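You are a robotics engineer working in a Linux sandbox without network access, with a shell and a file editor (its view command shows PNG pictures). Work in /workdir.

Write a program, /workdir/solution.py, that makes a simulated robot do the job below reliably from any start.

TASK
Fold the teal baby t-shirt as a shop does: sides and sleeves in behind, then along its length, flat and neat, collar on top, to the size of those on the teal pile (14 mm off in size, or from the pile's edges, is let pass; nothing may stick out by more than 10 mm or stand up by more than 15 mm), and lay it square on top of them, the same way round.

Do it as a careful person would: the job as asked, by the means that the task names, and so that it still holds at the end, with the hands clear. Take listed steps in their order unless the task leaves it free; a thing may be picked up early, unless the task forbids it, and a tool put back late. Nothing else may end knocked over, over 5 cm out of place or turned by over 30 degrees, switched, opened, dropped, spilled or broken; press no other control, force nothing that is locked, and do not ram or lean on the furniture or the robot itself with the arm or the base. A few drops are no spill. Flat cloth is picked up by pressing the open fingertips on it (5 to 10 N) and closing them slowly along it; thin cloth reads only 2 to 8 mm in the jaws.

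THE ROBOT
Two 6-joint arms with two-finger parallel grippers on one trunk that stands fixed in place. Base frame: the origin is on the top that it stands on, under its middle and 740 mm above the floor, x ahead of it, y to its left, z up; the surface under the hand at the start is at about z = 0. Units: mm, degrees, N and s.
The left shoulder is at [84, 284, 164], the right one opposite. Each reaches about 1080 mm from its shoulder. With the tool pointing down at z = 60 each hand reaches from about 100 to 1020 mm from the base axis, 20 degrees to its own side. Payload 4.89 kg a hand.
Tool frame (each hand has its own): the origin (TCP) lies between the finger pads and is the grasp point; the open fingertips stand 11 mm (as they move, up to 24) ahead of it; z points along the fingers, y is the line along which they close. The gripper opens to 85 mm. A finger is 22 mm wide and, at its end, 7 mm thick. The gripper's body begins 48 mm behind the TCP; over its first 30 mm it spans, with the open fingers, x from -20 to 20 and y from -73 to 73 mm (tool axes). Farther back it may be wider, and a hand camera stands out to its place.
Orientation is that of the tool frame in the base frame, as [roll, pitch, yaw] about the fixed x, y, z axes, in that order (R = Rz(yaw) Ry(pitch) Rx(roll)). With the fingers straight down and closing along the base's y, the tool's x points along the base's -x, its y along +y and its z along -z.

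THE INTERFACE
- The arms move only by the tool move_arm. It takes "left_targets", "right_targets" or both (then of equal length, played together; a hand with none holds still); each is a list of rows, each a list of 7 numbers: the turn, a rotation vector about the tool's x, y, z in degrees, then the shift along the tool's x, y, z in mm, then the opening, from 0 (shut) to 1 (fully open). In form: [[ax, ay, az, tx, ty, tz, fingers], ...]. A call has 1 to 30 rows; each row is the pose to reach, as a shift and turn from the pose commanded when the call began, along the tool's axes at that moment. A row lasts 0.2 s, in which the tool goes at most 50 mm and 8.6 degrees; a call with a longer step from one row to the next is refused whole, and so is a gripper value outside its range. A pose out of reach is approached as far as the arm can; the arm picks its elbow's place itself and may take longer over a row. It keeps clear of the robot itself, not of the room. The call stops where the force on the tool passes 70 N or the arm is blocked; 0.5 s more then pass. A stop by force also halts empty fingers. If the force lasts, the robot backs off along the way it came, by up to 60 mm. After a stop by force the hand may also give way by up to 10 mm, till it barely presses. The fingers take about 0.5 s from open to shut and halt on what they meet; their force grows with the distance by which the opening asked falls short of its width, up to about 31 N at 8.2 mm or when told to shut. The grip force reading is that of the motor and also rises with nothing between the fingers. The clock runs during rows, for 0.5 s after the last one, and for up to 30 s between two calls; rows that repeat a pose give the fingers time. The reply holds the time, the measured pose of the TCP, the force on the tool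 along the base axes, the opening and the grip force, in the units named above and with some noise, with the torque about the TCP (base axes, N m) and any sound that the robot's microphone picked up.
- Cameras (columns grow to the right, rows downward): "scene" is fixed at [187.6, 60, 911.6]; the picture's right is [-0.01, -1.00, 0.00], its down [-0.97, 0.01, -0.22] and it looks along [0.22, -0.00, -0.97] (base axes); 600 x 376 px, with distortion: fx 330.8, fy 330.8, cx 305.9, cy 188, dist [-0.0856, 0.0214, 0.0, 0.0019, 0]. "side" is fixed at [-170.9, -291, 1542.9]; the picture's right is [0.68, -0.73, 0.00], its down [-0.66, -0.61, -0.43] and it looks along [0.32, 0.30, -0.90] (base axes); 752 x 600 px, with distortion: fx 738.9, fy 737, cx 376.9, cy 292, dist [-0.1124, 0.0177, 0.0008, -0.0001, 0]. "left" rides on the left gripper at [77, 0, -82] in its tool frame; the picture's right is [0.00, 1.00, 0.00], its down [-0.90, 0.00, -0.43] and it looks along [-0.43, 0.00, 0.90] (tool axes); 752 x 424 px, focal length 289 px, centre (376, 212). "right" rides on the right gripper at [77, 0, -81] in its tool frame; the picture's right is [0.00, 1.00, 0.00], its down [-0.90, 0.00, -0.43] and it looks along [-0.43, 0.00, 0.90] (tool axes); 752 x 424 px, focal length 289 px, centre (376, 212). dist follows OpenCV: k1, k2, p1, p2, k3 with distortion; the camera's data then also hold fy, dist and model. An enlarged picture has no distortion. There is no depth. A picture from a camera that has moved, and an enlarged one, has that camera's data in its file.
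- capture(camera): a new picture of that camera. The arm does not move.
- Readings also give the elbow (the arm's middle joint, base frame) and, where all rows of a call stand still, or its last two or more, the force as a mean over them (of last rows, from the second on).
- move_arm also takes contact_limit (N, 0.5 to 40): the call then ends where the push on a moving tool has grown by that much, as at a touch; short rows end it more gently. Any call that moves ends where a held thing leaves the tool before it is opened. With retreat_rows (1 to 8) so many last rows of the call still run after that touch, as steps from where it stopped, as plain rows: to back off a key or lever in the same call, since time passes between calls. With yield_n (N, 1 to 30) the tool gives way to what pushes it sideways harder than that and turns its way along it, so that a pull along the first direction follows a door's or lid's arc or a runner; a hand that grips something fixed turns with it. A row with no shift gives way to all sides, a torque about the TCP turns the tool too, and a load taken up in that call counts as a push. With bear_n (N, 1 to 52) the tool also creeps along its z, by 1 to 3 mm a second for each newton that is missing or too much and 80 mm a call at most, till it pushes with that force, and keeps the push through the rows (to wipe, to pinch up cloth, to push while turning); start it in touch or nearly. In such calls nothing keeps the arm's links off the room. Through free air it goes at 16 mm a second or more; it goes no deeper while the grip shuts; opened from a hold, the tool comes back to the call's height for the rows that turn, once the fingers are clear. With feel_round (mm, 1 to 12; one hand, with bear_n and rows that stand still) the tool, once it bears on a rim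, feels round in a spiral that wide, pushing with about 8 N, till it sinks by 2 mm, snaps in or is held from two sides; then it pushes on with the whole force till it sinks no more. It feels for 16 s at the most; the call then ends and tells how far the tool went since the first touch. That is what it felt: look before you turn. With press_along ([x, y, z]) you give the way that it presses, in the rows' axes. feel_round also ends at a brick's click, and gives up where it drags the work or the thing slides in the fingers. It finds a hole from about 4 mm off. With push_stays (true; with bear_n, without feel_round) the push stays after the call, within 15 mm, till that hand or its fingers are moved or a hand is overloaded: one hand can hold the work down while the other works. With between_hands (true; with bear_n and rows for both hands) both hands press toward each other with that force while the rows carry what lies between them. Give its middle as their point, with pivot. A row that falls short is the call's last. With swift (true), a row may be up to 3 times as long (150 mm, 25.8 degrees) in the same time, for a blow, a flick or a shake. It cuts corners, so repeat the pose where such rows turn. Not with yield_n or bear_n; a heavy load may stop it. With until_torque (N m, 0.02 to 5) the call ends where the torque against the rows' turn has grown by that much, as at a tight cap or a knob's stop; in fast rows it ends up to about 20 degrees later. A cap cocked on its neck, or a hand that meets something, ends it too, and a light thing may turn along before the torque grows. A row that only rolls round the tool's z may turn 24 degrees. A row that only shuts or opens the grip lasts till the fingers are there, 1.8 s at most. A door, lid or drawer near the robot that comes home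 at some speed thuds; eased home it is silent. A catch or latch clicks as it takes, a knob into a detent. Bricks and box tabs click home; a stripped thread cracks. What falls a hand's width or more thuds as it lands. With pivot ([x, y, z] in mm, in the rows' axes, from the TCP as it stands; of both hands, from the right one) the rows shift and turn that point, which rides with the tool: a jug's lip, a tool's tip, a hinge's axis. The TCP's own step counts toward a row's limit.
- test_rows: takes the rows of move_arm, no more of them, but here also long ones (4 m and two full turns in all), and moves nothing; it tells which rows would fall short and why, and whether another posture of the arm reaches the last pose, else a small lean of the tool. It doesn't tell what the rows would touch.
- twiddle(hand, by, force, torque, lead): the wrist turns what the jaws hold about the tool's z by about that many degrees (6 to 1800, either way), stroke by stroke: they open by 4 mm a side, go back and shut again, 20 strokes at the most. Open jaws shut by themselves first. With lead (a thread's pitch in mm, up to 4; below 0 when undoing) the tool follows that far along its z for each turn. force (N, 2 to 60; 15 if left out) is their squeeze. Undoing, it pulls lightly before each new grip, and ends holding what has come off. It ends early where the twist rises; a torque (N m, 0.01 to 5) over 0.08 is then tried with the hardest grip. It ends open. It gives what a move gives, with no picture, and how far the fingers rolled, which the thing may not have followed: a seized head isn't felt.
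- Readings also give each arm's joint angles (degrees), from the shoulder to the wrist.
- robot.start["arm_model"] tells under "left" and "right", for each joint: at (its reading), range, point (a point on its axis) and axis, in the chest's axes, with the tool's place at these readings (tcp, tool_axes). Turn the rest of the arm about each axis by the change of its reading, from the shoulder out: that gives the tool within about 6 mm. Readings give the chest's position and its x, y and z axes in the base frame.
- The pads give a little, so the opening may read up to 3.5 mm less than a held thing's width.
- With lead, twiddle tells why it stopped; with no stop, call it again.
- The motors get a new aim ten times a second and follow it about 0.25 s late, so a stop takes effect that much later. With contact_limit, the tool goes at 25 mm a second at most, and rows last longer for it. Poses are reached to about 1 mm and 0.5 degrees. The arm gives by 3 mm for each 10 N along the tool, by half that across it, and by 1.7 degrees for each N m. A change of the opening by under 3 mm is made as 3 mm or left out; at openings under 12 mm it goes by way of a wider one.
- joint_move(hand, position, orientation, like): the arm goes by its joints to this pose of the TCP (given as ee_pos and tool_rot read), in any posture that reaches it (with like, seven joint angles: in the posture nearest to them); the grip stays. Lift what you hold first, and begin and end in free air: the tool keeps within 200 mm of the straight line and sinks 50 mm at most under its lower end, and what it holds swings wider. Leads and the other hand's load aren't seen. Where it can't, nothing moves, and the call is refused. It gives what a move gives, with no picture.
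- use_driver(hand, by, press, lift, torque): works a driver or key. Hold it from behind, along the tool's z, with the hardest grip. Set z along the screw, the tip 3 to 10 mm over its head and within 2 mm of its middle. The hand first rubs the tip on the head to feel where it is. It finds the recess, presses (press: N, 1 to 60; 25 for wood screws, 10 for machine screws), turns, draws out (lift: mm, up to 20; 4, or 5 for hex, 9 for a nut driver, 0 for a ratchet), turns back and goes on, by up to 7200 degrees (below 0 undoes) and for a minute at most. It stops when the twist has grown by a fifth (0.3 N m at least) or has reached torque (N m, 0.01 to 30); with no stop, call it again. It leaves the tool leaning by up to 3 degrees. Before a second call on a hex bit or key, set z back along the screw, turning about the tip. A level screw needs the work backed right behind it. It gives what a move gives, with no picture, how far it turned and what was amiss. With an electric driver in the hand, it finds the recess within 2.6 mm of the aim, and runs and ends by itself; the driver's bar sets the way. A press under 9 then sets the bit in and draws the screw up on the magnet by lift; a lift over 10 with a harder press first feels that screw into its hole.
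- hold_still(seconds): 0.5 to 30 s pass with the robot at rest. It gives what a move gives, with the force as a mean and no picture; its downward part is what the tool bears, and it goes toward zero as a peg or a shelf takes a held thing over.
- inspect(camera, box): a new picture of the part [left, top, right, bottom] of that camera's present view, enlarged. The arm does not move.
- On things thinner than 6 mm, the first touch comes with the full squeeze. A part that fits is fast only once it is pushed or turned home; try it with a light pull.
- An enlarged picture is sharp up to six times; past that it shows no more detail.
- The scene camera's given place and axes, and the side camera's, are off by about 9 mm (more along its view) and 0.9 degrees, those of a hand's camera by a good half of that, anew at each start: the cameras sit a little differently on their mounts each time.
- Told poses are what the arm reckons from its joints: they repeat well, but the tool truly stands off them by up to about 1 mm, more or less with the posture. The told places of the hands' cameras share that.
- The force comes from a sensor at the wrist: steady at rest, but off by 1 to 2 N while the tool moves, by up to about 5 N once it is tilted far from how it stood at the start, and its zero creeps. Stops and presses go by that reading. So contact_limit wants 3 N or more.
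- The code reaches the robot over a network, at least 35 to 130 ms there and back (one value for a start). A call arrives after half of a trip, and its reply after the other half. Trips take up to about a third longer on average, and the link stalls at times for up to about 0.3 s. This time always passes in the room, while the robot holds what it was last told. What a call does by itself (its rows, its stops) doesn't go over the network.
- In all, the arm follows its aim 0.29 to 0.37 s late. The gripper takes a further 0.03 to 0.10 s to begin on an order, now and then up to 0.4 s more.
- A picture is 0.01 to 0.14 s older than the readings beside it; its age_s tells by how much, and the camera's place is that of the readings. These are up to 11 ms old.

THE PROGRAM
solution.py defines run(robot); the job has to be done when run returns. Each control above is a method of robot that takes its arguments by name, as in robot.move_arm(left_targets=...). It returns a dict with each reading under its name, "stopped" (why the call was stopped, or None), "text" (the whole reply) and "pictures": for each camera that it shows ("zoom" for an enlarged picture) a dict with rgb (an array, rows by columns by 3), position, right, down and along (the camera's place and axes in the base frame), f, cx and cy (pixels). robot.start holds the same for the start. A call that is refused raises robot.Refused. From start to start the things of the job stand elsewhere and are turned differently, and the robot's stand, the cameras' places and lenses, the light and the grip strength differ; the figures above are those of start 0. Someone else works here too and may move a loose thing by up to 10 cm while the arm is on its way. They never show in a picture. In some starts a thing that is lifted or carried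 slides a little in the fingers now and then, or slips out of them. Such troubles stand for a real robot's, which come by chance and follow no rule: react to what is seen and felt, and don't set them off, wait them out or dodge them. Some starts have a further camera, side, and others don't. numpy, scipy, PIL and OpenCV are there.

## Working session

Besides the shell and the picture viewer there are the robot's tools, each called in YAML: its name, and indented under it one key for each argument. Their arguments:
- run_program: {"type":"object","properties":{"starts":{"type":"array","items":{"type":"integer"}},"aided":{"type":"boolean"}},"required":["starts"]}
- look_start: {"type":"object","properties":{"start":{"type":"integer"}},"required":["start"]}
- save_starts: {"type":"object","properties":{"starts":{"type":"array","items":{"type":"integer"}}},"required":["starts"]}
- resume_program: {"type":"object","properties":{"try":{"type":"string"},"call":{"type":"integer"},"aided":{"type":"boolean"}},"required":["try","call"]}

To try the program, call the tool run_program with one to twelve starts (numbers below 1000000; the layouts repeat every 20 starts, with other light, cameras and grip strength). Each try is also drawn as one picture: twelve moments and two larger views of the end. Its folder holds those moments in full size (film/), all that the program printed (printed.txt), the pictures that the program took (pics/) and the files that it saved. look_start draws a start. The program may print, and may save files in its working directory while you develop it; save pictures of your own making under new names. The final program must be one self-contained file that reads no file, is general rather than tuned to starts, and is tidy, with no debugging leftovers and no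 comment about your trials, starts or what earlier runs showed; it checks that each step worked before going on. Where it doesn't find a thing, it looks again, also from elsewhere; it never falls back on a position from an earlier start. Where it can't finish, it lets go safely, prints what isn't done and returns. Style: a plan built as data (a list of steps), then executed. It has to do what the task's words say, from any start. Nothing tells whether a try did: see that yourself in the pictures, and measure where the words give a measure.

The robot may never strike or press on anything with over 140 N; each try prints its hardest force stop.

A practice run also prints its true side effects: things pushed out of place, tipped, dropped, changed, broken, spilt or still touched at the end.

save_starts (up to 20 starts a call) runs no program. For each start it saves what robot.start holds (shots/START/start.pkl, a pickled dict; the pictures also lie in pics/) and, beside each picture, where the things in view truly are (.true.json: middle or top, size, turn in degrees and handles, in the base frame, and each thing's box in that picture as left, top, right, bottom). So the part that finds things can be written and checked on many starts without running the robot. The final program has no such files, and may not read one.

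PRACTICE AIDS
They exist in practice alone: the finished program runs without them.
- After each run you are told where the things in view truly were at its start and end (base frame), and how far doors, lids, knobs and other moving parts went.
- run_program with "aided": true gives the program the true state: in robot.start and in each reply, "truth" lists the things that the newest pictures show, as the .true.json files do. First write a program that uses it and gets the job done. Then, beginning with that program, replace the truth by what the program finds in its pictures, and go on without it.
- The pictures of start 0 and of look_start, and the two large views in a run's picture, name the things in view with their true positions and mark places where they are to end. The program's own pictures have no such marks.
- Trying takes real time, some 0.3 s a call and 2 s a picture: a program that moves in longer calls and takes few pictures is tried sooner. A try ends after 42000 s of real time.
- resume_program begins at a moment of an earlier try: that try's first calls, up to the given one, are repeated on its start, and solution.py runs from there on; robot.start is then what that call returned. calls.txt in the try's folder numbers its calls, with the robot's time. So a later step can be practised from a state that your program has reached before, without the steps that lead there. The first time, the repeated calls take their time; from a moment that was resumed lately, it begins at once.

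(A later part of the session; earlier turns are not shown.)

```bash
cd /workdir; cat src/e_job.py src/f_plan.py
```

```text
# ---------------------------------------------------------------- handling cloth

SLIDE_FORCE, TURN_FORCE, PINCH_FORCE = 4, 6, 7
# Hands that work side by side lean away from each other, and away from the right arm's foot, beside which the pile
# stands: toward the collar and the left, by this much.
SPLAY, LYING, CARRYING, HANGING = np.array([(0, 5), (8, 10), (24, 32), (28, 37)])

# A pinch: how wide the fingers stand, how far they lean to bear on both cloth and table, how thick the cloth lies,
# and the least that the jaws read with all its layers in them.
Pinch = namedtuple('Pinch', 'span lean thickness catch')
ONE_LAYER, SHOULDER, PACKAGE = Pinch(27, 3, 2, 1), Pinch(30, 4, 7, 1), Pinch(46, 10, 14, 4.3)


class Grip(namedtuple('Grip', 'edge outward phi pinch')):
    """A hand's hold on the cloth: a point of its edge, the heading of the edge's normal, the hand's turn and the
    kind of pinch."""

    @classmethod
    def on(cls, frame, edge, outward, phi, pinch):
        return cls(frame.world(edge), frame.heading + outward, frame.heading + phi, pinch)

    @property
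    def spot(self):
        """Where the inner finger stands; the outer one begins just off the edge."""
        return self.edge - (self.pinch.span - 2) * toward(self.outward)

    def jaws(self, opening, clearance, lean=None, out=0):
        """The pose with the inner finger that far out from its spot and the lowest fingertip that high."""
        lean = self.pinch.lean if lean is None else lean
        cos, sin = toward(lean)
        return pose(self.spot + (out + cos * opening / 2) * toward(self.outward),
                    clearance + (opening / 2 + 7) * sin, self.phi, opening, -lean * toward(self.outward))

    def spanning(self, span):
        return self._replace(pinch=self.pinch._replace(span=span))

    def mirrored(self, line):
        """The same hold after a fold over the u axis of the line's frame."""
        u, v = line.local(self.edge)
        swing = wrap(2 * (line.heading + 90 - self.outward))
        return self._replace(edge=line(u, -v), outward=self.outward + swing + 180, phi=self.phi + swing)


def take(rig, grips, border, level):
    """Pinch the cloth's edges, once each hand's camera has shown its border still there; gives the holds as taken."""
    grips, empty = dict(grips), list(grips)
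    rig.travel({hand: grip.jaws(grip.pinch.span, 55) for hand, grip in grips.items()})
    for _ in range(3):
        if any(rig.look(hand).belies(border.around(grips[hand].spot, 70), level) for hand in empty):
            raise Trouble('the cloth is not where it was seen')
        spans = {hand: grips[hand].pinch.span for hand in empty}
        rig.move({hand: [grips[hand].jaws(span, z) for z in (25, 2 + grips[hand].pinch.thickness / 3)]
                  for hand, span in spans.items()})
        closing = np.linspace(1, 0, int(max(spans.values()) / 3.3) + 1)
        rig.press({hand: [grips[hand].jaws(span * f, 0) for f in closing] for hand, span in spans.items()}, PINCH_FORCE)
        empty = [hand for hand in empty if rig.gap(hand) < grips[hand].pinch.catch]
        if not empty:
            return grips
        rig.move({hand: [grips[hand].jaws(0, 6), grips[hand].jaws(spans[hand], 12), grips[hand].jaws(spans[hand], 55)]
                  for hand in empty})
        grips.update({hand: grips[hand].spanning(1.17 * spans[hand]) for hand in empty})
    raise Trouble('the fingers do not catch the cloth')


def both_hold(rig):
    return all(rig.gap(hand) > 0.5 for hand in HANDS)


# Where a held edge goes: over which line, to what height and with what lean of the hand.
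Landing = namedtuple('Landing', 'line height lean')


def fold(rig, grips, landings, sweep):
    """Carry each held edge in an arc over its line, lay it down and draw the fingers off it.

    The sweep lists the opening, and how far out and up the fingers then are.
    """
    arcs, exits = {}, {}
    rows = int(max(abs(landings[hand].line.local(grip.spot)[1]) for hand, grip in grips.items()) / 11) + 1
    for hand, grip in grips.items():
        line, height, lean = landings[hand]
        landed = grip.mirrored(line)
        start, end = grip.jaws(0, 2), landed.jaws(0, height, lean)
        arcs[hand] = []
        for f in np.linspace(0, 1, rows + 1)[1:]:
            aim = start + (end - start) * f
            aim[:2] = grip.spot + (landed.spot - grip.spot) * (1 - np.cos(np.pi * f)) / 2
            aim[2] += 0.4 * distance(grip.spot, landed.spot) * np.sin(np.pi * f)
            arcs[hand].append(aim)
        exits[hand] = [landed.jaws(opening, height + up, lean, out - opening * toward(lean)[0])
                       for opening, out, up in sweep]
    rig.move({hand: arc[:2] for hand, arc in arcs.items()})
    if not both_hold(rig):
        rig.move({hand: [grip.jaws(0, 8)] for hand, grip in grips.items()})
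        raise Trouble('the cloth did not come up with both hands')
    rig.move({hand: arc[2:] + exits[hand] for hand, arc in arcs.items()})


def abreast(frame, side, spot, z, lean, opening):
    """The pose of the hand on that side of the folded shirt, with its fingers closing along the shirt's length."""
    return pose(frame.world(spot), z, frame.heading - 90 * side, opening, -(lean + side * SPLAY) @ frame.axes)


# A pat: where on the folded shirt the left hand presses (the right one opposite), its opening and its force.
Pat = namedtuple('Pat', 'u v opening force')
FOLD_END, COLLAR_END = Pat(-64, 60, 24, 10), Pat(36, 62, 56, 6)


def press_flat(rig, frame, pat, floor):
    """Pat the folded shirt with both hands."""
    aims = {hand: abreast(frame, side, (pat.u, side * pat.v), floor + 14, LYING if floor else 0, pat.opening)
            for hand, side in SIDE.items()}
    rig.travel({hand: at_height(aim, floor + 45) for hand, aim in aims.items()}, floor + 45)
    rig.move({hand: [aim] for hand, aim in aims.items()}, 15)
    rig.press({hand: [aim] for hand, aim in aims.items()}, pat.force)
    rig.move({hand: [at_height(aim, floor + 45)] for hand, aim in aims.items()}, 20)


class Load:
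    """The folded shirt, held by both hands at its collar end."""

    # How far behind its place the fold is set down, how far short of theirs and how high the hands let go, how far
    # aside the shirt hangs for a degree of their lean, and how much of its length they take up at the least.
    BEHIND, SHORT, LET_GO, SWING, GATHERED = 7, 10, 48, 0.22, 46

    def __init__(self, rig, grips, piece):
        self.rig, self.wide = rig, max(grip.pinch.span for grip in grips.values()) + 4
        self.spots = {hand: piece.frame.local(grip.spot) for hand, grip in grips.items()}
        self.hold = np.mean([u for u, _ in self.spots.values()]) + piece.length / 2
        self.hang = min(self.hold, piece.length - self.GATHERED)
        self.last = self.hang - self.SHORT

    def go(self, frame, stations, step):
        """A station: how far the hands are ahead of the fold's place in the frame, their height, lean and opening."""
        shifts = [(ahead - self.hold + opening / 2, self.SWING * lean[1]) for ahead, _, lean, opening in stations]
        self.rig.move({hand: [abreast(frame, side, self.spots[hand] + shift, *station[1:])
                              for shift, station in zip(shifts, stations)] for hand, side in SIDE.items()}, step)

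    def check(self):
        if not both_hold(self.rig):
            raise Trouble('the shirt has slipped out of a hand')

    def lift(self, frame, clear_of):
        self.go(frame, [(self.hold - 10, 45, (0, 0), 0), (self.hold - 45, 110, (0, 0), 0),
                        (self.hold - 65, clear_of + self.hang + 40, (8, 0), 0)], 30)

    def bring(self, frame, top):
        self.go(frame, [(70, top + self.hang + 40, CARRYING, 0)], 25)

    def lower(self, frame, top):
        """Set the fold down first and let the rest tip forward onto its place."""
        stations = [(-self.BEHIND, top + self.hang + 20, HANGING, 0)]
        for tilt, share in ((0, 0), (20, 0.1), (40, 0.4), (55, 0.65)):
            up, ahead = self.hang * toward(tilt)
            stations.append((ahead - self.BEHIND, top + 2 + up, HANGING + (LYING - HANGING) * share, 0))
        self.go(frame, [*stations, (self.last, top + self.LET_GO, LYING, 0)], 20)

    def release(self, frame, top):
        """Open the hands while the gathered end is still free to spring out flat."""
        opening = [(self.last, top + self.LET_GO + gap / 14, LYING, gap) for gap in np.linspace(0, self.wide, 7)]
        self.go(frame, [*opening[1:], (self.last, top + 80, LYING, self.wide)], 30)


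# ---------------------------------------------------------------- the job

WORK = Frame((178, 40), 6)
TURNED = Frame((335, 25), 0)
PARKED = {'left': pose((330, 300), 200, -45, OPEN), 'right': pose((260, -220), 200, 90, OPEN)}
TOLERANCE = 14
HEM_TO_FOLD = 179
# Turning the folded shirt round shifts its upper half to the left; the fold is laid this much askew against that.
FOLD_SKEW = 1.5
TURN_BACK = 12
PRINT_TO_HOLD = 50
# The leaning hands lay the shirt a little to the left and askew; they aim this far the other way.
LAY_AIM = (0, -2, 1.5)

# For each side and hand: how far from the shirt's middle the hand's line runs, the landing's height and its lean.
# The lines differ from the fold's own because a cuff lands long and a hem's corner springs back.
SIDE_LANDINGS = {1: {'left': (81, 7, 50), 'right': (68, 7, 50)}, -1: {'left': (83, 13, 50), 'right': (72, 7, 25)}}
SIDE_SWEEP = ((10, 2, 1), (20, 8, 1), (24, 20, 2), (24, 34, 8), (24, 34, 40))
SHOULDER_SWEEP = ((16, 12, 2), (26, 24, 2), (28, 40, 3), (28, 56, 4), (28, 50, 20), (28, 20, 32))


class Job:
    """The steps of the job, their checks, and what is known of the shirt and the pile."""

    def __init__(self, robot):
        self.rig = Rig(robot)
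        self.fixed_cameras = [camera for camera in robot.start['pictures'] if camera not in HANDS]
        self.overview = [self.rig.view(camera, picture) for camera, picture in robot.start['pictures'].items()]
        self.view = None
        self.spot, self.floor = WORK(SHIRT_LENGTH / 2, 0), 0
        self.shirt, self.sides_in = None, ()
        self.package = self.disc = None
        self.pile = self.pile_top = self.pile_spot = None
        self.calibrated, self.pressed = False, set()

    # -------- looking

    def look_from_above(self, spot, z, hand='left', phi=None):
        other = HANDS[hand == 'left']
        self.rig.travel({hand: eye(spot, z, -90 * SIDE[hand] if phi is None else phi), other: PARKED[other]})
        return self.rig.look(hand)

    def look_over_pile(self, spot, z=280):
        base = self.rig.bases['right']
        return self.look_from_above(np.maximum(spot, base + (220, -30)), z, 'right')

    def overviews(self):
        """Sets of views of the whole table: the last one if it still holds, then new ones from other places."""
        if self.overview:
            yield self.overview
        for x, y in ((330, 360), (400, 200)):
            self.rig.travel({hand: eye((x, side * y), 340, -90 * side) for hand, side in SIDE.items()})
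            self.overview = [self.rig.look(camera) for camera in (*HANDS, *self.fixed_cameras)]
            yield self.overview

    def forget_views(self, spot=None):
        """The cloth is about to move, or may have moved; it is next looked for at the spot."""
        self.view = self.overview = None
        self.spot = self.spot if spot is None else spot

    def survey(self):
        """Note how the shirt lies, with a new look if it may have moved since the last one."""
        if self.view:
            return
        for hand, z in (('left', 290), ('right', 260), ('left', 330)):
            view = self.look_over_pile(self.spot, z) if self.floor else self.look_from_above(self.spot, z, hand)
            if self.note_package(view) or self.note_shirt(view):
                self.view = view
                return
        raise Trouble('the shirt is not to be made out')

    def note_shirt(self, view):
        headings = self.shirt.heading + np.arange(-30, 31, 5)
        found = not self.floor and find_shirt([view], ((), (1,), (1, -1)), headings, self.spot, 200)
        if found:
            (self.sides_in, self.shirt), self.package = found, None
        return bool(found)

    def note_package(self, view):
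        found = read_print(view, self.floor + FOLD_TOP, self.spot, 130)
        seen = view.border(self.floor + PACKAGE.thickness)
        outline = found and measure(seen, Piece(found[0].moved(14), FOLD_LENGTH, FOLD_WIDTH))
        if outline:
            self.package, self.disc = outline, found[0].origin
        return bool(outline)

    def find_pile(self):
        """Note roughly where the pile is."""
        for views in self.overviews():
            if self.package:
                for view in views:
                    view.hide(np.array([(*self.package.frame(u, v), z)
                                        for u, v, z in product((-90, 90), (-90, 90), (0, FOLD_TOP))]))
            self.pile_spot = find_disc(views, PILE_TOP, TABLE_MIDDLE, TABLE_REACH)
            if self.pile_spot is not None:
                return
        raise Trouble('the pile is not to be seen')

    def measure_pile(self):
        """Note how the pile's top shirt lies and how high it is."""
        for _ in range(4):
            spot = self.pile_spot
            view = self.look_over_pile(spot)
            found = read_print(view, PILE_TOP, spot, 130)
            if not found:
                self.find_pile()
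                continue
            top = view.place[2] - (view.place[2] - PILE_TOP) * DISC_RADIUS / found[1]
            disc = (read_print(view, top, found[0].origin, 30) or found)[0]
            pile = measure(view.border(top - FOLD_TOP / 2), Piece(disc.moved(8, -7), FOLD_LENGTH, FOLD_WIDTH))
            self.pile_spot = disc.origin
            if pile and distance(disc.origin, spot) < 50:
                self.pile, self.pile_top = pile, top
                return
        raise Trouble('the pile is not to be made out')

    def pile_has_moved(self):
        """Whether the print is seen elsewhere or, if the hanging shirt hides it, wood is seen round its place."""
        view = self.rig.look('left')
        found = read_print(view, self.pile_top, self.pile_spot, 130)
        if found:
            return distance(found[0].origin, self.pile_spot) > 10
        return view.share(is_warm, self.pile_spot + 55 * toward(np.arange(0, 360, 5)).T, self.pile_top) > 0.2

    # -------- checks

    def pile_is_found(self):
        return self.pile_spot is not None

    def shirt_is_placed(self):
        for views in self.overviews():
            found = find_shirt(views, [()], range(-180, 180, 5), TABLE_MIDDLE, TABLE_REACH)
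            if found:
                self.shirt, self.view = found[1], views[0]
                return self.shirt.near(WORK, 15, 4)
        raise Trouble('the spread shirt is not to be seen')

    def cameras_are_true(self):
        self.survey()
        return self.calibrated

    def side_is_in(self, side):
        self.survey()
        seen = self.view.border(3).seen_from(self.shirt)
        fold_line = seen.facing(90 * side).within((20, 320), (side * 50, side * 110))
        beyond = seen.within((-20, 350), (side * 110, side * 150))
        return side in self.sides_in and len(fold_line) > 150 and len(beyond) < 10

    def is_halved(self):
        self.survey()
        return self.package is not None

    def package_frame(self):
        if not self.is_halved():
            raise Trouble('the shirt has come unfolded')
        return self.package.frame

    def is_turned(self):
        return abs(wrap(self.package_frame().heading - TURNED.heading)) < 20

    def is_pressed(self, pat):
        return self.is_halved() and pat in self.pressed

    def is_on_pile(self):
        frame = self.package_frame()
        return self.floor > 0 and frame.near(self.pile.frame, TOLERANCE - 2, 9)

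    def hands_are_clear(self):
        return all(self.rig.pose(hand)[2] > 150 and self.rig.gap(hand) > 20 for hand in HANDS)

    def matches_pile(self):
        return self.is_on_pile() and np.allclose(self.package[1:], self.pile[1:], atol=TOLERANCE)

    # -------- steps

    def place_shirt(self):
        """Slide the spread shirt under both hands to where both can reach all its corners."""
        start, rig = self.shirt, self.rig
        if abs(wrap(start.heading)) > 60:
            raise Trouble('the shirt lies turned too far')
        u = next((u for u in range(180, 290, 10)
                  if all(distance(start(u, 100 * side), rig.bases[hand]) > 295 for hand, side in SIDE.items())), 290)

        def hands(frame, z, v=100):
            return {hand: pose(frame(u, v * side), z, frame.heading - 90 * side, OPEN) for hand, side in SIDE.items()}

        self.forget_views()
        rig.travel(hands(start, 80))
        seen, support = fit(SHIRT_BORDER, borders([rig.look(hand) for hand in HANDS], CLOTH_TOP), start)
        if support < 200 or not seen.near(start, 30, 8):
            raise Trouble('the shirt is not where it was seen')
        low, there = hands(seen, 5), hands(WORK, 5, 101.5)
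        rig.move({hand: [at_height(aim, 30), aim] for hand, aim in low.items()})
        rig.press({hand: [low[hand], there[hand]] for hand in HANDS}, SLIDE_FORCE, step=14)
        rig.move({hand: [at_height(aim, 130)] for hand, aim in there.items()})
        self.overview = [rig.look(hand) for hand in HANDS]

    def true_cameras(self):
        """Find how each hand's camera sits on its mount, from views of the shirt from opposite sides."""
        views = {hand: [self.look_from_above(self.shirt(u, 0), z, hand, phi * SIDE[hand])
                        for u, z, phi in ((230, 290, 90), (175, 200, 0), (130, 290, -90))] for hand in HANDS[::-1]}
        errors, shirt = mounting_errors(views, self.shirt)
        for view in views['left'] + views['right']:
            if fit(SHIRT_BORDER, view.border(CLOTH_TOP), shirt, (2,))[1] < 150:
                raise Trouble('the views of the shirt do not agree')
        self.rig.camera_errors, self.shirt, self.view, self.calibrated = errors, shirt, views['left'][-1], True

    def fold_side(self, side):
        """Fold a side in, with the left hand at the cuff and the right hand at the hem's corner."""
        shirt = self.shirt
        grips = {'left': Grip.on(shirt, (258, side * 215), side * (90 + CUFF_SLOPE), side * CUFF_SLOPE, ONE_LAYER),
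                 'right': Grip.on(shirt, (10, side * 135), side * 90, 180, ONE_LAYER)}
        landings = {hand: Landing(shirt.moved(0, side * v), height, lean)
                    for hand, (v, height, lean) in SIDE_LANDINGS[side].items()}
        self.forget_views(shirt(SHIRT_LENGTH / 2, -15))
        fold(self.rig, take(self.rig, grips, SHIRT_BORDER.placed_in(shirt), CLOTH_TOP), landings, SIDE_SWEEP)

    def halve(self):
        """Fold the collar end over onto the hem, with a hand at each shoulder."""
        seen = self.view.border(3)
        strip = measure(seen, Piece(self.shirt.moved(SHIRT_LENGTH / 2), SHIRT_LENGTH, FOLD_WIDTH))
        if strip is None:
            raise Trouble('the shirt does not lie in a straight strip')
        grips = {hand: Grip.on(strip.frame, shoulder(seen, strip, side), side * SEAM_SLOPE, side * (SEAM_SLOPE - 90),
                               SHOULDER) for hand, side in SIDE.items()}
        landing = Landing(strip.frame.moved(HEM_TO_FOLD - strip.length / 2, 0, 90 - FOLD_SKEW), 20, 0)
        self.forget_views(strip.frame(-SHIRT_LENGTH / 4, 0))
        fold(self.rig, take(self.rig, grips, seen, 3), dict.fromkeys(HANDS, landing), SHOULDER_SWEEP)

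    def turn_round(self):
        """Turn the folded shirt on the table under the right hand, so that its collar points the pile's way."""
        start, rig = self.package.frame, self.rig
        turn = (TURNED.heading - start.heading + 45) % 360 - 45
        low = pose(start.origin, 10, TURNED.heading + 90 - turn, 80)
        # The upper layers run ahead of the lowest; turning a little too far and back squares them again.
        past, there = (pose(TURNED.origin, 10, TURNED.heading + 90 + 0.04 * turn + extra, 80)
                       for extra in (TURN_BACK / 2, -TURN_BACK / 2))
        self.forget_views(TURNED.origin)
        rig.travel({'left': PARKED['left'], 'right': at_height(low, 30)})
        rig.move({'right': [low]}, 10)
        rig.press({'right': [low, past, past, there]}, TURN_FORCE)
        rig.move({'right': [pose(there[:2], 45, there[3], OPEN)]}, 15)

    def flatten(self, pat):
        frame = self.package_frame()
        self.forget_views(frame.origin)
        press_flat(self.rig, frame, pat, self.floor)
        self.pressed.add(pat)

    def lay_on_pile(self):
        """Lift the folded shirt by its collar end, carry it hanging and lay it down on the pile."""
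        if self.floor:
            raise Trouble('the shirt has come to lie askew on the pile')
        frame, rig, seen = self.package.frame, self.rig, self.view.border(8)
        self.forget_views(frame.origin)
        corners = end_corners(seen, self.package)
        if not corners:
            raise Trouble('the corners of the folded shirt are not to be made out')
        self.measure_pile()
        # The inner fingers have to stand on the top layer, however far the hem reaches beyond the shoulders.
        inner = frame.local(self.disc)[0] + PRINT_TO_HOLD
        grips = {hand: Grip.on(frame, corner, 0, -90 * SIDE[hand], PACKAGE).spanning(np.clip(corner[0] - inner, 42, 60))
                 for hand, corner in corners.items()}
        load, place = Load(rig, take(rig, grips, seen, 8), self.package), self.pile.frame.moved(*LAY_AIM)
        try:
            load.lift(frame, self.pile_top)
            load.check()
            load.bring(place, self.pile_top)
            load.check()
            if self.pile_has_moved():
                raise Trouble('the pile has been moved')
            load.lower(place, self.pile_top)
        except Trouble:
            self.spot = TURNED.origin
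            load.bring(TURNED, self.pile_top)
            load.lower(TURNED, 0)
            load.release(TURNED, 0)
            raise
        self.spot, self.floor = place.origin, self.pile_top
        load.release(place, self.pile_top)

    def clear_hands(self):
        self.rig.travel(PARKED)

    def let_go(self):
        """Open both hands where they are, draw them back along their fingers and then apart."""
        self.forget_views()
        here = {hand: self.rig.pose(hand) for hand in HANDS}
        apart = here['left'][:2] - here['right'][:2]
        apart *= max(260 / np.linalg.norm(apart) - 1, 0)
        paths = {}
        for hand, aim in here.items():
            opened = pose(aim[:2], aim[2] + 6, aim[3], max(aim[6], 30), aim[4:6])
            back = opened.copy()
            back[:3] -= tool_of(aim)[1].apply([0, 0, max(self.floor + 110 - aim[2], 0)])
            paths[hand] = [opened, back, pose(back[:2] + apart * (hand == 'left'), back[2], back[3], back[6], back[4:6])]
        try:
            self.rig.move(paths)
        except Trouble as trouble:
            print(f'The hands did not come clear: {trouble}')



# ---------------------------------------------------------------- the plan

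Step = namedtuple('Step', 'name act is_done arguments', defaults=[()])
PLAN = [
    Step('find the pile', Job.find_pile, Job.pile_is_found),
    Step('slide the shirt within reach of both hands', Job.place_shirt, Job.shirt_is_placed),
    Step('true the hand cameras', Job.true_cameras, Job.cameras_are_true),
    Step('fold the left side and sleeve in', Job.fold_side, Job.side_is_in, (1,)),
    Step('fold the right side and sleeve in', Job.fold_side, Job.side_is_in, (-1,)),
    Step('fold the shirt along its length', Job.halve, Job.is_halved),
    Step('turn it the same way round as the pile', Job.turn_round, Job.is_turned),
    Step('press its fold flat', Job.flatten, Job.is_pressed, (FOLD_END,)),
    Step('lay it square on the pile', Job.lay_on_pile, Job.is_on_pile),
    Step('press its collar end flat', Job.flatten, Job.is_pressed, (COLLAR_END,)),
    Step('take the hands clear', Job.clear_hands, Job.hands_are_clear),
    Step('have it match the pile in place and size', None, Job.matches_pile),
]
ATTEMPTS = 3


def carry_out(job, step):
    """Act until the step's check passes; gives None then, and otherwise what stood in the way."""
    reason = 'it does not come out right'
    for attempt in range(ATTEMPTS + 1):
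        try:
            if step.is_done(job, *step.arguments):
                return None
            if step.act and attempt < ATTEMPTS:
                step.act(job, *step.arguments)
        except (Trouble, job.rig.robot.Refused) as trouble:
            reason = str(trouble)
            job.let_go()
    return reason


def run(robot):
    job = Job(robot)
    for index, step in enumerate(PLAN):
        reason = carry_out(job, step)
        if reason:
            job.let_go()
            print(f'Stopped: {reason}. Not done: ' + '; '.join(later.name for later in PLAN[index:]) + '.')
            return
    print('The shirt lies folded on the pile.')
```

run_program:
  starts: [160,161,165,166,171,173,162,164,167,170,172,178]
  aided: true

```text
start 160: the program ran to its end; ended at 161 s after 89 calls; force stops 0; side effects: none; picture: runs/016_start160/film.png
truly, at the start (base frame, mm): teal baby t-shirt middle [295.0, 38.0, 2.0], its own corners (two of the hem, then the upper outer ends) [[103.0, -84.0, 2.0], [123.0, 185.0, 5.0], [397.0, 240.0, 3.0], [367.0, -177.0, 3.0]], the middle of its top edge [455.0, 26.0, 2.0], 100% lying open; ribbon spool middle [563.0, 332.0, 573.0], turned -80.0 degrees; ribbon spool middle [564.0, 213.0, 573.0], turned -100.0 degrees; parcel tape middle [567.0, 460.0, 24.0], turned -86.0 degrees; twine ball middle [550.0, -122.0, 597.0], turned -95.0 degrees; twine ball middle [548.0, -24.0, 597.0], turned -87.0 degrees; ribbon spool middle [561.0, 86.0, 573.0], turned -83.0 degrees; twine ball middle [548.0, -214.0, 597.0], turned -92.0 degrees; folded teal baby t-shirt middle [273.0, -330.0, 30.0], turned -117.0 degrees; folded teal baby t-shirt middle [271.0, -327.0, 10.0], turned -120.0 degrees
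truly, at the end (base frame, mm): teal baby t-shirt middle [269.0, -327.0, 51.0], its own corners (two of the hem, then the upper outer ends) [[363.0, -337.0, 51.0], [342.0, -392.0, 50.0], [283.0, -302.0, 62.0], [266.0, -280.0, 49.0]], the middle of its top edge [336.0, -354.0, 46.0], 30% lying open; folded teal baby t-shirt middle [273.0, -330.0, 30.0], turned -117.0 degrees; folded teal baby t-shirt middle [271.0, -327.0, 10.0], turned -120.0 degrees; parcel tape middle [567.0, 460.0, 24.0], turned -86.0 degrees; parcel middle [562.0, -490.0, 50.0], turned -86.0 degrees; ribbon spool middle [563.0, 332.0, 573.0], turned -80.0 degrees; ribbon spool middle [564.0, 213.0, 573.0], turned -100.0 degrees
The shirt lies folded on the pile.

start 161: the program ran to its end; ended at 173 s after 89 calls; force stops 0; side effects: none; picture: runs/016_start161/film.png
truly, at the start (base frame, mm): teal baby t-shirt middle [316.0, 100.0, 2.0], its own corners (two of the hem, then the upper outer ends) [[206.0, -97.0, 2.0], [95.0, 148.0, 5.0], [310.0, 327.0, 3.0], [482.0, -54.0, 3.0]], the middle of its top edge [463.0, 166.0, 2.0], 100% lying open; twine ball middle [550.0, -122.0, 597.0], turned -95.0 degrees; parcel tape middle [567.0, 460.0, 24.0], turned -86.0 degrees; folded teal baby t-shirt middle [297.0, -384.0, 30.0], turned -71.0 degrees
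truly, at the end (base frame, mm): teal baby t-shirt middle [285.0, -390.0, 51.0], its own corners (two of the hem, then the upper outer ends) [[361.0, -329.0, 51.0], [379.0, -390.0, 51.0], [275.0, -348.0, 54.0], [302.0, -406.0, 50.0]], the middle of its top edge [356.0, -364.0, 46.0], 30% lying open; folded teal baby t-shirt middle [297.0, -384.0, 30.0], turned -71.0 degrees; folded teal baby t-shirt middle [293.0, -377.0, 10.0], turned -74.0 degrees; parcel tape middle [567.0, 460.0, 24.0], turned -86.0 degrees; parcel middle [562.0, -490.0, 50.0], turned -86.0 degrees
The shirt lies folded on the pile.

start 165: the program ran to its end; ended at 167 s after 90 calls; force stops 0; side effects: none; picture: runs/016_start165/film.png
truly, at the start (base frame, mm): teal baby t-shirt middle [342.0, 92.0, 2.0], its own corners (two of the hem, then the upper outer ends) [[200.0, -84.0, 2.0], [133.0, 177.0, 5.0], [376.0, 316.0, 3.0], [479.0, -89.0, 3.0]], the middle of its top edge [498.0, 132.0, 2.0], 100% lying open; twine ball middle [548.0, -24.0, 597.0], turned -87.0 degrees; twine ball middle [550.0, -122.0, 597.0], turned -95.0 degrees; ribbon spool middle [561.0, 86.0, 573.0], turned -83.0 degrees; parcel tape middle [567.0, 460.0, 24.0], turned -86.0 degrees; twine ball middle [548.0, -214.0, 597.0], turned -92.0 degrees; folded teal baby t-shirt middle [252.0, -332.0, 30.0], turned -81.0 degrees; folded teal baby t-shirt middle [250.0, -325.0, 10.0], turned -84.0 degrees
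truly, at the end (base frame, mm): teal baby t-shirt middle [253.0, -330.0, 51.0], its own corners (two of the hem, then the upper outer ends) [[339.0, -286.0, 49.0], [349.0, -345.0, 50.0], [250.0, -296.0, 56.0], [289.0, -346.0, 48.0]], the middle of its top edge [324.0, -321.0, 46.0], 29% lying open; folded teal baby t-shirt middle [252.0, -332.0, 30.0], turned -81.0 degrees; folded teal baby t-shirt middle [250.0, -325.0, 10.0], turned -84.0 degrees; parcel tape middle [567.0, 460.0, 24.0], turned -86.0 degrees; parcel middle [562.0, -490.0, 50.0], turned -86.0 degrees
The shirt lies folded on the pile.

start 166: the program ran to its end; ended at 162 s after 89 calls; force stops 0; side effects: none; picture: runs/016_start166/film.png
truly, at the start (base frame, mm): teal baby t-shirt middle [342.0, 63.0, 2.0], its own corners (two of the hem, then the upper outer ends) [[164.0, -78.0, 2.0], [155.0, 191.0, 5.0], [422.0, 275.0, 3.0], [436.0, -143.0, 3.0]], the middle of its top edge [502.0, 68.0, 2.0], 100% lying open; parcel tape middle [567.0, 460.0, 24.0], turned -86.0 degrees; folded teal baby t-shirt middle [265.0, -357.0, 30.0], turned -87.0 degrees; folded teal baby t-shirt middle [262.0, -354.0, 10.0], turned -90.0 degrees
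truly, at the end (base frame, mm): teal baby t-shirt middle [260.0, -353.0, 51.0], its own corners (two of the hem, then the upper outer ends) [[350.0, -318.0, 50.0], [347.0, -379.0, 50.0], [262.0, -308.0, 58.0], [286.0, -383.0, 48.0]], the middle of its top edge [335.0, -354.0, 46.0], 29% lying open; folded teal baby t-shirt middle [265.0, -358.0, 30.0], turned -87.0 degrees; folded teal baby t-shirt middle [262.0, -354.0, 10.0], turned -90.0 degrees; parcel tape middle [567.0, 460.0, 24.0], turned -86.0 degrees; parcel middle [562.0, -490.0, 50.0], turned -86.0 degrees
The shirt lies folded on the pile.

start 171: the program ran to its end; ended at 170 s after 90 calls; force stops 0; side effects: none; picture: runs/016_start171/film.png
truly, at the start (base frame, mm): teal baby t-shirt middle [372.0, 94.0, 2.0], its own corners (two of the hem, then the upper outer ends) [[167.0, -3.0, 2.0], [219.0, 261.0, 5.0], [498.0, 282.0, 3.0], [417.0, -128.0, 3.0]], the middle of its top edge [529.0, 63.0, 2.0], 100% lying open; parcel tape middle [567.0, 460.0, 24.0], turned -86.0 degrees; twine ball middle [550.0, -122.0, 597.0], turned -95.0 degrees; folded teal baby t-shirt middle [189.0, -210.0, 30.0], turned -101.0 degrees; folded teal baby t-shirt middle [185.0, -214.0, 10.0], turned -103.0 degrees
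truly, at the end (base frame, mm): teal baby t-shirt middle [178.0, -206.0, 50.0], its own corners (two of the hem, then the upper outer ends) [[275.0, -190.0, 50.0], [260.0, -249.0, 52.0], [191.0, -159.0, 54.0], [199.0, -249.0, 50.0]], the middle of its top edge [254.0, -224.0, 46.0], 28% lying open; folded teal baby t-shirt middle [189.0, -210.0, 30.0], turned -101.0 degrees; folded teal baby t-shirt middle [185.0, -214.0, 10.0], turned -103.0 degrees; parcel tape middle [567.0, 460.0, 24.0], turned -86.0 degrees
The shirt lies folded on the pile.

start 173: the program ran to its end; ended at 164 s after 88 calls; force stops 0; side effects: none; picture: runs/016_start173/film.png
truly, at the start (base frame, mm): teal baby t-shirt middle [342.0, 100.0, 2.0], its own corners (two of the hem, then the upper outer ends) [[166.0, -42.0, 2.0], [154.0, 227.0, 5.0], [420.0, 313.0, 3.0], [438.0, -105.0, 3.0]], the middle of its top edge [502.0, 107.0, 2.0], 100% lying open; parcel tape middle [617.0, 460.0, 24.0], turned -86.0 degrees; folded teal baby t-shirt middle [241.0, -269.0, 30.0], turned -101.0 degrees; folded teal baby t-shirt middle [238.0, -273.0, 10.0], turned -104.0 degrees
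truly, at the end (base frame, mm): teal baby t-shirt middle [229.0, -265.0, 51.0], its own corners (two of the hem, then the upper outer ends) [[328.0, -255.0, 51.0], [309.0, -301.0, 52.0], [243.0, -219.0, 57.0], [232.0, -278.0, 46.0]], the middle of its top edge [301.0, -280.0, 46.0], 28% lying open; folded teal baby t-shirt middle [241.0, -269.0, 30.0], turned -101.0 degrees; folded teal baby t-shirt middle [238.0, -273.0, 10.0], turned -104.0 degrees; parcel tape middle [617.0, 460.0, 24.0], turned -86.0 degrees
The shirt lies folded on the pile.

start 162: the program ran to its end; ended at 164 s after 88 calls; force stops 0; side effects: none; picture: runs/016_start162/film.png
truly, at the start (base frame, mm): teal baby t-shirt middle [367.0, 76.0, 2.0], its own corners (two of the hem, then the upper outer ends) [[162.0, -21.0, 2.0], [214.0, 243.0, 5.0], [493.0, 265.0, 3.0], [413.0, -146.0, 3.0]], the middle of its top edge [524.0, 45.0, 2.0], 100% lying open; parcel tape middle [567.0, 460.0, 24.0], turned -86.0 degrees; twine ball middle [550.0, -122.0, 597.0], turned -95.0 degrees; folded teal baby t-shirt middle [373.0, -366.0, 30.0], turned -79.0 degrees; folded teal baby t-shirt middle [371.0, -358.0, 10.0], turned -82.0 degrees
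truly, at the end (base frame, mm): teal baby t-shirt middle [370.0, -366.0, 51.0], its own corners (two of the hem, then the upper outer ends) [[455.0, -324.0, 51.0], [460.0, -380.0, 51.0], [364.0, -334.0, 53.0], [392.0, -382.0, 50.0]], the middle of its top edge [441.0, -348.0, 46.0], 29% lying open; folded teal baby t-shirt middle [373.0, -366.0, 30.0], turned -79.0 degrees; folded teal baby t-shirt middle [371.0, -358.0, 10.0], turned -82.0 degrees; parcel middle [562.0, -490.0, 50.0], turned -86.0 degrees; parcel tape middle [567.0, 460.0, 24.0], turned -86.0 degrees
The shirt lies folded on the pile.

start 164: the program ran to its end; ended at 160 s after 88 calls; force stops 0; side effects: none; picture: runs/016_start164/film.png
truly, at the start (base frame, mm): teal baby t-shirt middle [242.0, 160.0, 2.0], its own corners (two of the hem, then the upper outer ends) [[80.0, 2.0, 2.0], [43.0, 269.0, 5.0], [300.0, 380.0, 3.0], [357.0, -35.0, 3.0]], the middle of its top edge [401.0, 182.0, 2.0], 100% lying open; parcel tape middle [517.0, 510.0, 24.0], turned -86.0 degrees; ribbon spool middle [511.0, 136.0, 573.0], turned -83.0 degrees; twine ball middle [498.0, 26.0, 597.0], turned -87.0 degrees; folded teal baby t-shirt middle [287.0, -335.0, 30.0], turned -91.0 degrees; folded teal baby t-shirt middle [284.0, -334.0, 10.0], turned -94.0 degrees
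truly, at the end (base frame, mm): teal baby t-shirt middle [284.0, -334.0, 51.0], its own corners (two of the hem, then the upper outer ends) [[381.0, -297.0, 49.0], [383.0, -362.0, 50.0], [277.0, -302.0, 58.0], [288.0, -337.0, 50.0]], the middle of its top edge [352.0, -328.0, 46.0], 30% lying open; folded teal baby t-shirt middle [287.0, -335.0, 30.0], turned -91.0 degrees; folded teal baby t-shirt middle [284.0, -334.0, 10.0], turned -94.0 degrees; parcel middle [512.0, -440.0, 50.0], turned -86.0 degrees; parcel tape middle [517.0, 510.0, 24.0], turned -86.0 degrees; ribbon spool middle [511.0, 136.0, 573.0], turned -83.0 degrees
The shirt lies folded on the pile.

start 167: the program ran to its end; ended at 168 s after 87 calls; force stops 0; side effects: none; picture: runs/016_start167/film.png
truly, at the start (base frame, mm): teal baby t-shirt middle [404.0, 120.0, 2.0], its own corners (two of the hem, then the upper outer ends) [[187.0, 55.0, 2.0], [279.0, 308.0, 5.0], [558.0, 287.0, 3.0], [416.0, -107.0, 3.0]], the middle of its top edge [556.0, 65.0, 2.0], 100% lying open; parcel tape middle [667.0, 460.0, 24.0], turned -86.0 degrees; folded teal baby t-shirt middle [314.0, -338.0, 30.0], turned -81.0 degrees; folded teal baby t-shirt middle [312.0, -330.0, 10.0], turned -84.0 degrees
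truly, at the end (base frame, mm): teal baby t-shirt middle [303.0, -338.0, 51.0], its own corners (two of the hem, then the upper outer ends) [[386.0, -292.0, 50.0], [394.0, -354.0, 51.0], [292.0, -303.0, 58.0], [338.0, -362.0, 50.0]], the middle of its top edge [381.0, -324.0, 47.0], 28% lying open; folded teal baby t-shirt middle [314.0, -338.0, 30.0], turned -81.0 degrees; folded teal baby t-shirt middle [312.0, -330.0, 10.0], turned -84.0 degrees; parcel tape middle [667.0, 460.0, 24.0], turned -86.0 degrees; parcel middle [662.0, -490.0, 50.0], turned -86.0 degrees
The shirt lies folded on the pile.

start 170: the program ran to its end; ended at 166 s after 88 calls; force stops 0; side effects: none; picture: runs/016_start170/film.png
truly, at the start (base frame, mm): teal baby t-shirt middle [253.0, 86.0, 2.0], its own corners (two of the hem, then the upper outer ends) [[95.0, -76.0, 2.0], [51.0, 190.0, 5.0], [305.0, 307.0, 3.0], [373.0, -106.0, 3.0]], the middle of its top edge [411.0, 112.0, 2.0], 100% lying open; parcel tape middle [567.0, 460.0, 24.0], turned -86.0 degrees; folded teal baby t-shirt middle [301.0, -342.0, 30.0], turned -113.0 degrees; folded teal baby t-shirt middle [298.0, -342.0, 10.0], turned -116.0 degrees
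truly, at the end (base frame, mm): teal baby t-shirt middle [294.0, -335.0, 50.0], its own corners (two of the hem, then the upper outer ends) [[388.0, -339.0, 51.0], [362.0, -397.0, 50.0], [317.0, -297.0, 56.0], [306.0, -377.0, 49.0]], the middle of its top edge [365.0, -371.0, 46.0], 29% lying open; folded teal baby t-shirt middle [301.0, -342.0, 30.0], turned -113.0 degrees; folded teal baby t-shirt middle [298.0, -342.0, 10.0], turned -116.0 degrees; parcel tape middle [567.0, 460.0, 24.0], turned -86.0 degrees; parcel middle [562.0, -490.0, 50.0], turned -86.0 degrees
The shirt lies folded on the pile.

start 172: the program ran to its end; ended at 168 s after 89 calls; force stops 0; side effects: none; picture: runs/016_start172/film.png
truly, at the start (base frame, mm): teal baby t-shirt middle [466.0, 134.0, 2.0], its own corners (two of the hem, then the upper outer ends) [[271.0, 17.0, 2.0], [297.0, 285.0, 5.0], [573.0, 333.0, 3.0], [533.0, -83.0, 3.0]], the middle of its top edge [626.0, 118.0, 2.0], 100% lying open; parcel tape middle [667.0, 460.0, 24.0], turned -86.0 degrees; folded teal baby t-shirt middle [291.0, -345.0, 30.0], turned -95.0 degrees; folded teal baby t-shirt middle [287.0, -346.0, 10.0], turned -97.0 degrees; parcel middle [662.0, -490.0, 50.0], turned -86.0 degrees
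truly, at the end (base frame, mm): teal baby t-shirt middle [279.0, -345.0, 52.0], its own corners (two of the hem, then the upper outer ends) [[379.0, -327.0, 51.0], [372.0, -387.0, 51.0], [284.0, -304.0, 60.0], [255.0, -323.0, 56.0]], the middle of its top edge [350.0, -339.0, 46.0], 30% lying open; folded teal baby t-shirt middle [290.0, -345.0, 30.0], turned -95.0 degrees; folded teal baby t-shirt middle [287.0, -346.0, 10.0], turned -97.0 degrees; parcel tape middle [667.0, 460.0, 24.0], turned -86.0 degrees; parcel middle [662.0, -490.0, 50.0], turned -86.0 degrees
The shirt lies folded on the pile.

start 178: the program ran to its end; ended at 162 s after 87 calls; force stops 0; side effects: none; picture: runs/016_start178/film.png
truly, at the start (base frame, mm): teal baby t-shirt middle [297.0, 61.0, 2.0], its own corners (two of the hem, then the upper outer ends) [[78.0, 3.0, 2.0], [178.0, 253.0, 5.0], [456.0, 222.0, 3.0], [301.0, -166.0, 3.0]], the middle of its top edge [447.0, 1.0, 2.0], 100% lying open; folded teal baby t-shirt middle [333.0, -271.0, 30.0], turned -106.0 degrees; folded teal baby t-shirt middle [329.0, -275.0, 10.0], turned -108.0 degrees; parcel tape middle [567.0, 460.0, 24.0], turned -86.0 degrees
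truly, at the end (base frame, mm): teal baby t-shirt middle [317.0, -270.0, 51.0], its own corners (two of the hem, then the upper outer ends) [[417.0, -261.0, 50.0], [401.0, -324.0, 52.0], [308.0, -236.0, 60.0], [319.0, -268.0, 52.0]], the middle of its top edge [389.0, -282.0, 48.0], 30% lying open; folded teal baby t-shirt middle [333.0, -271.0, 30.0], turned -106.0 degrees; folded teal baby t-shirt middle [329.0, -275.0, 10.0], turned -108.0 degrees; parcel middle [562.0, -490.0, 50.0], turned -86.0 degrees
The shirt lies folded on the pile.
```

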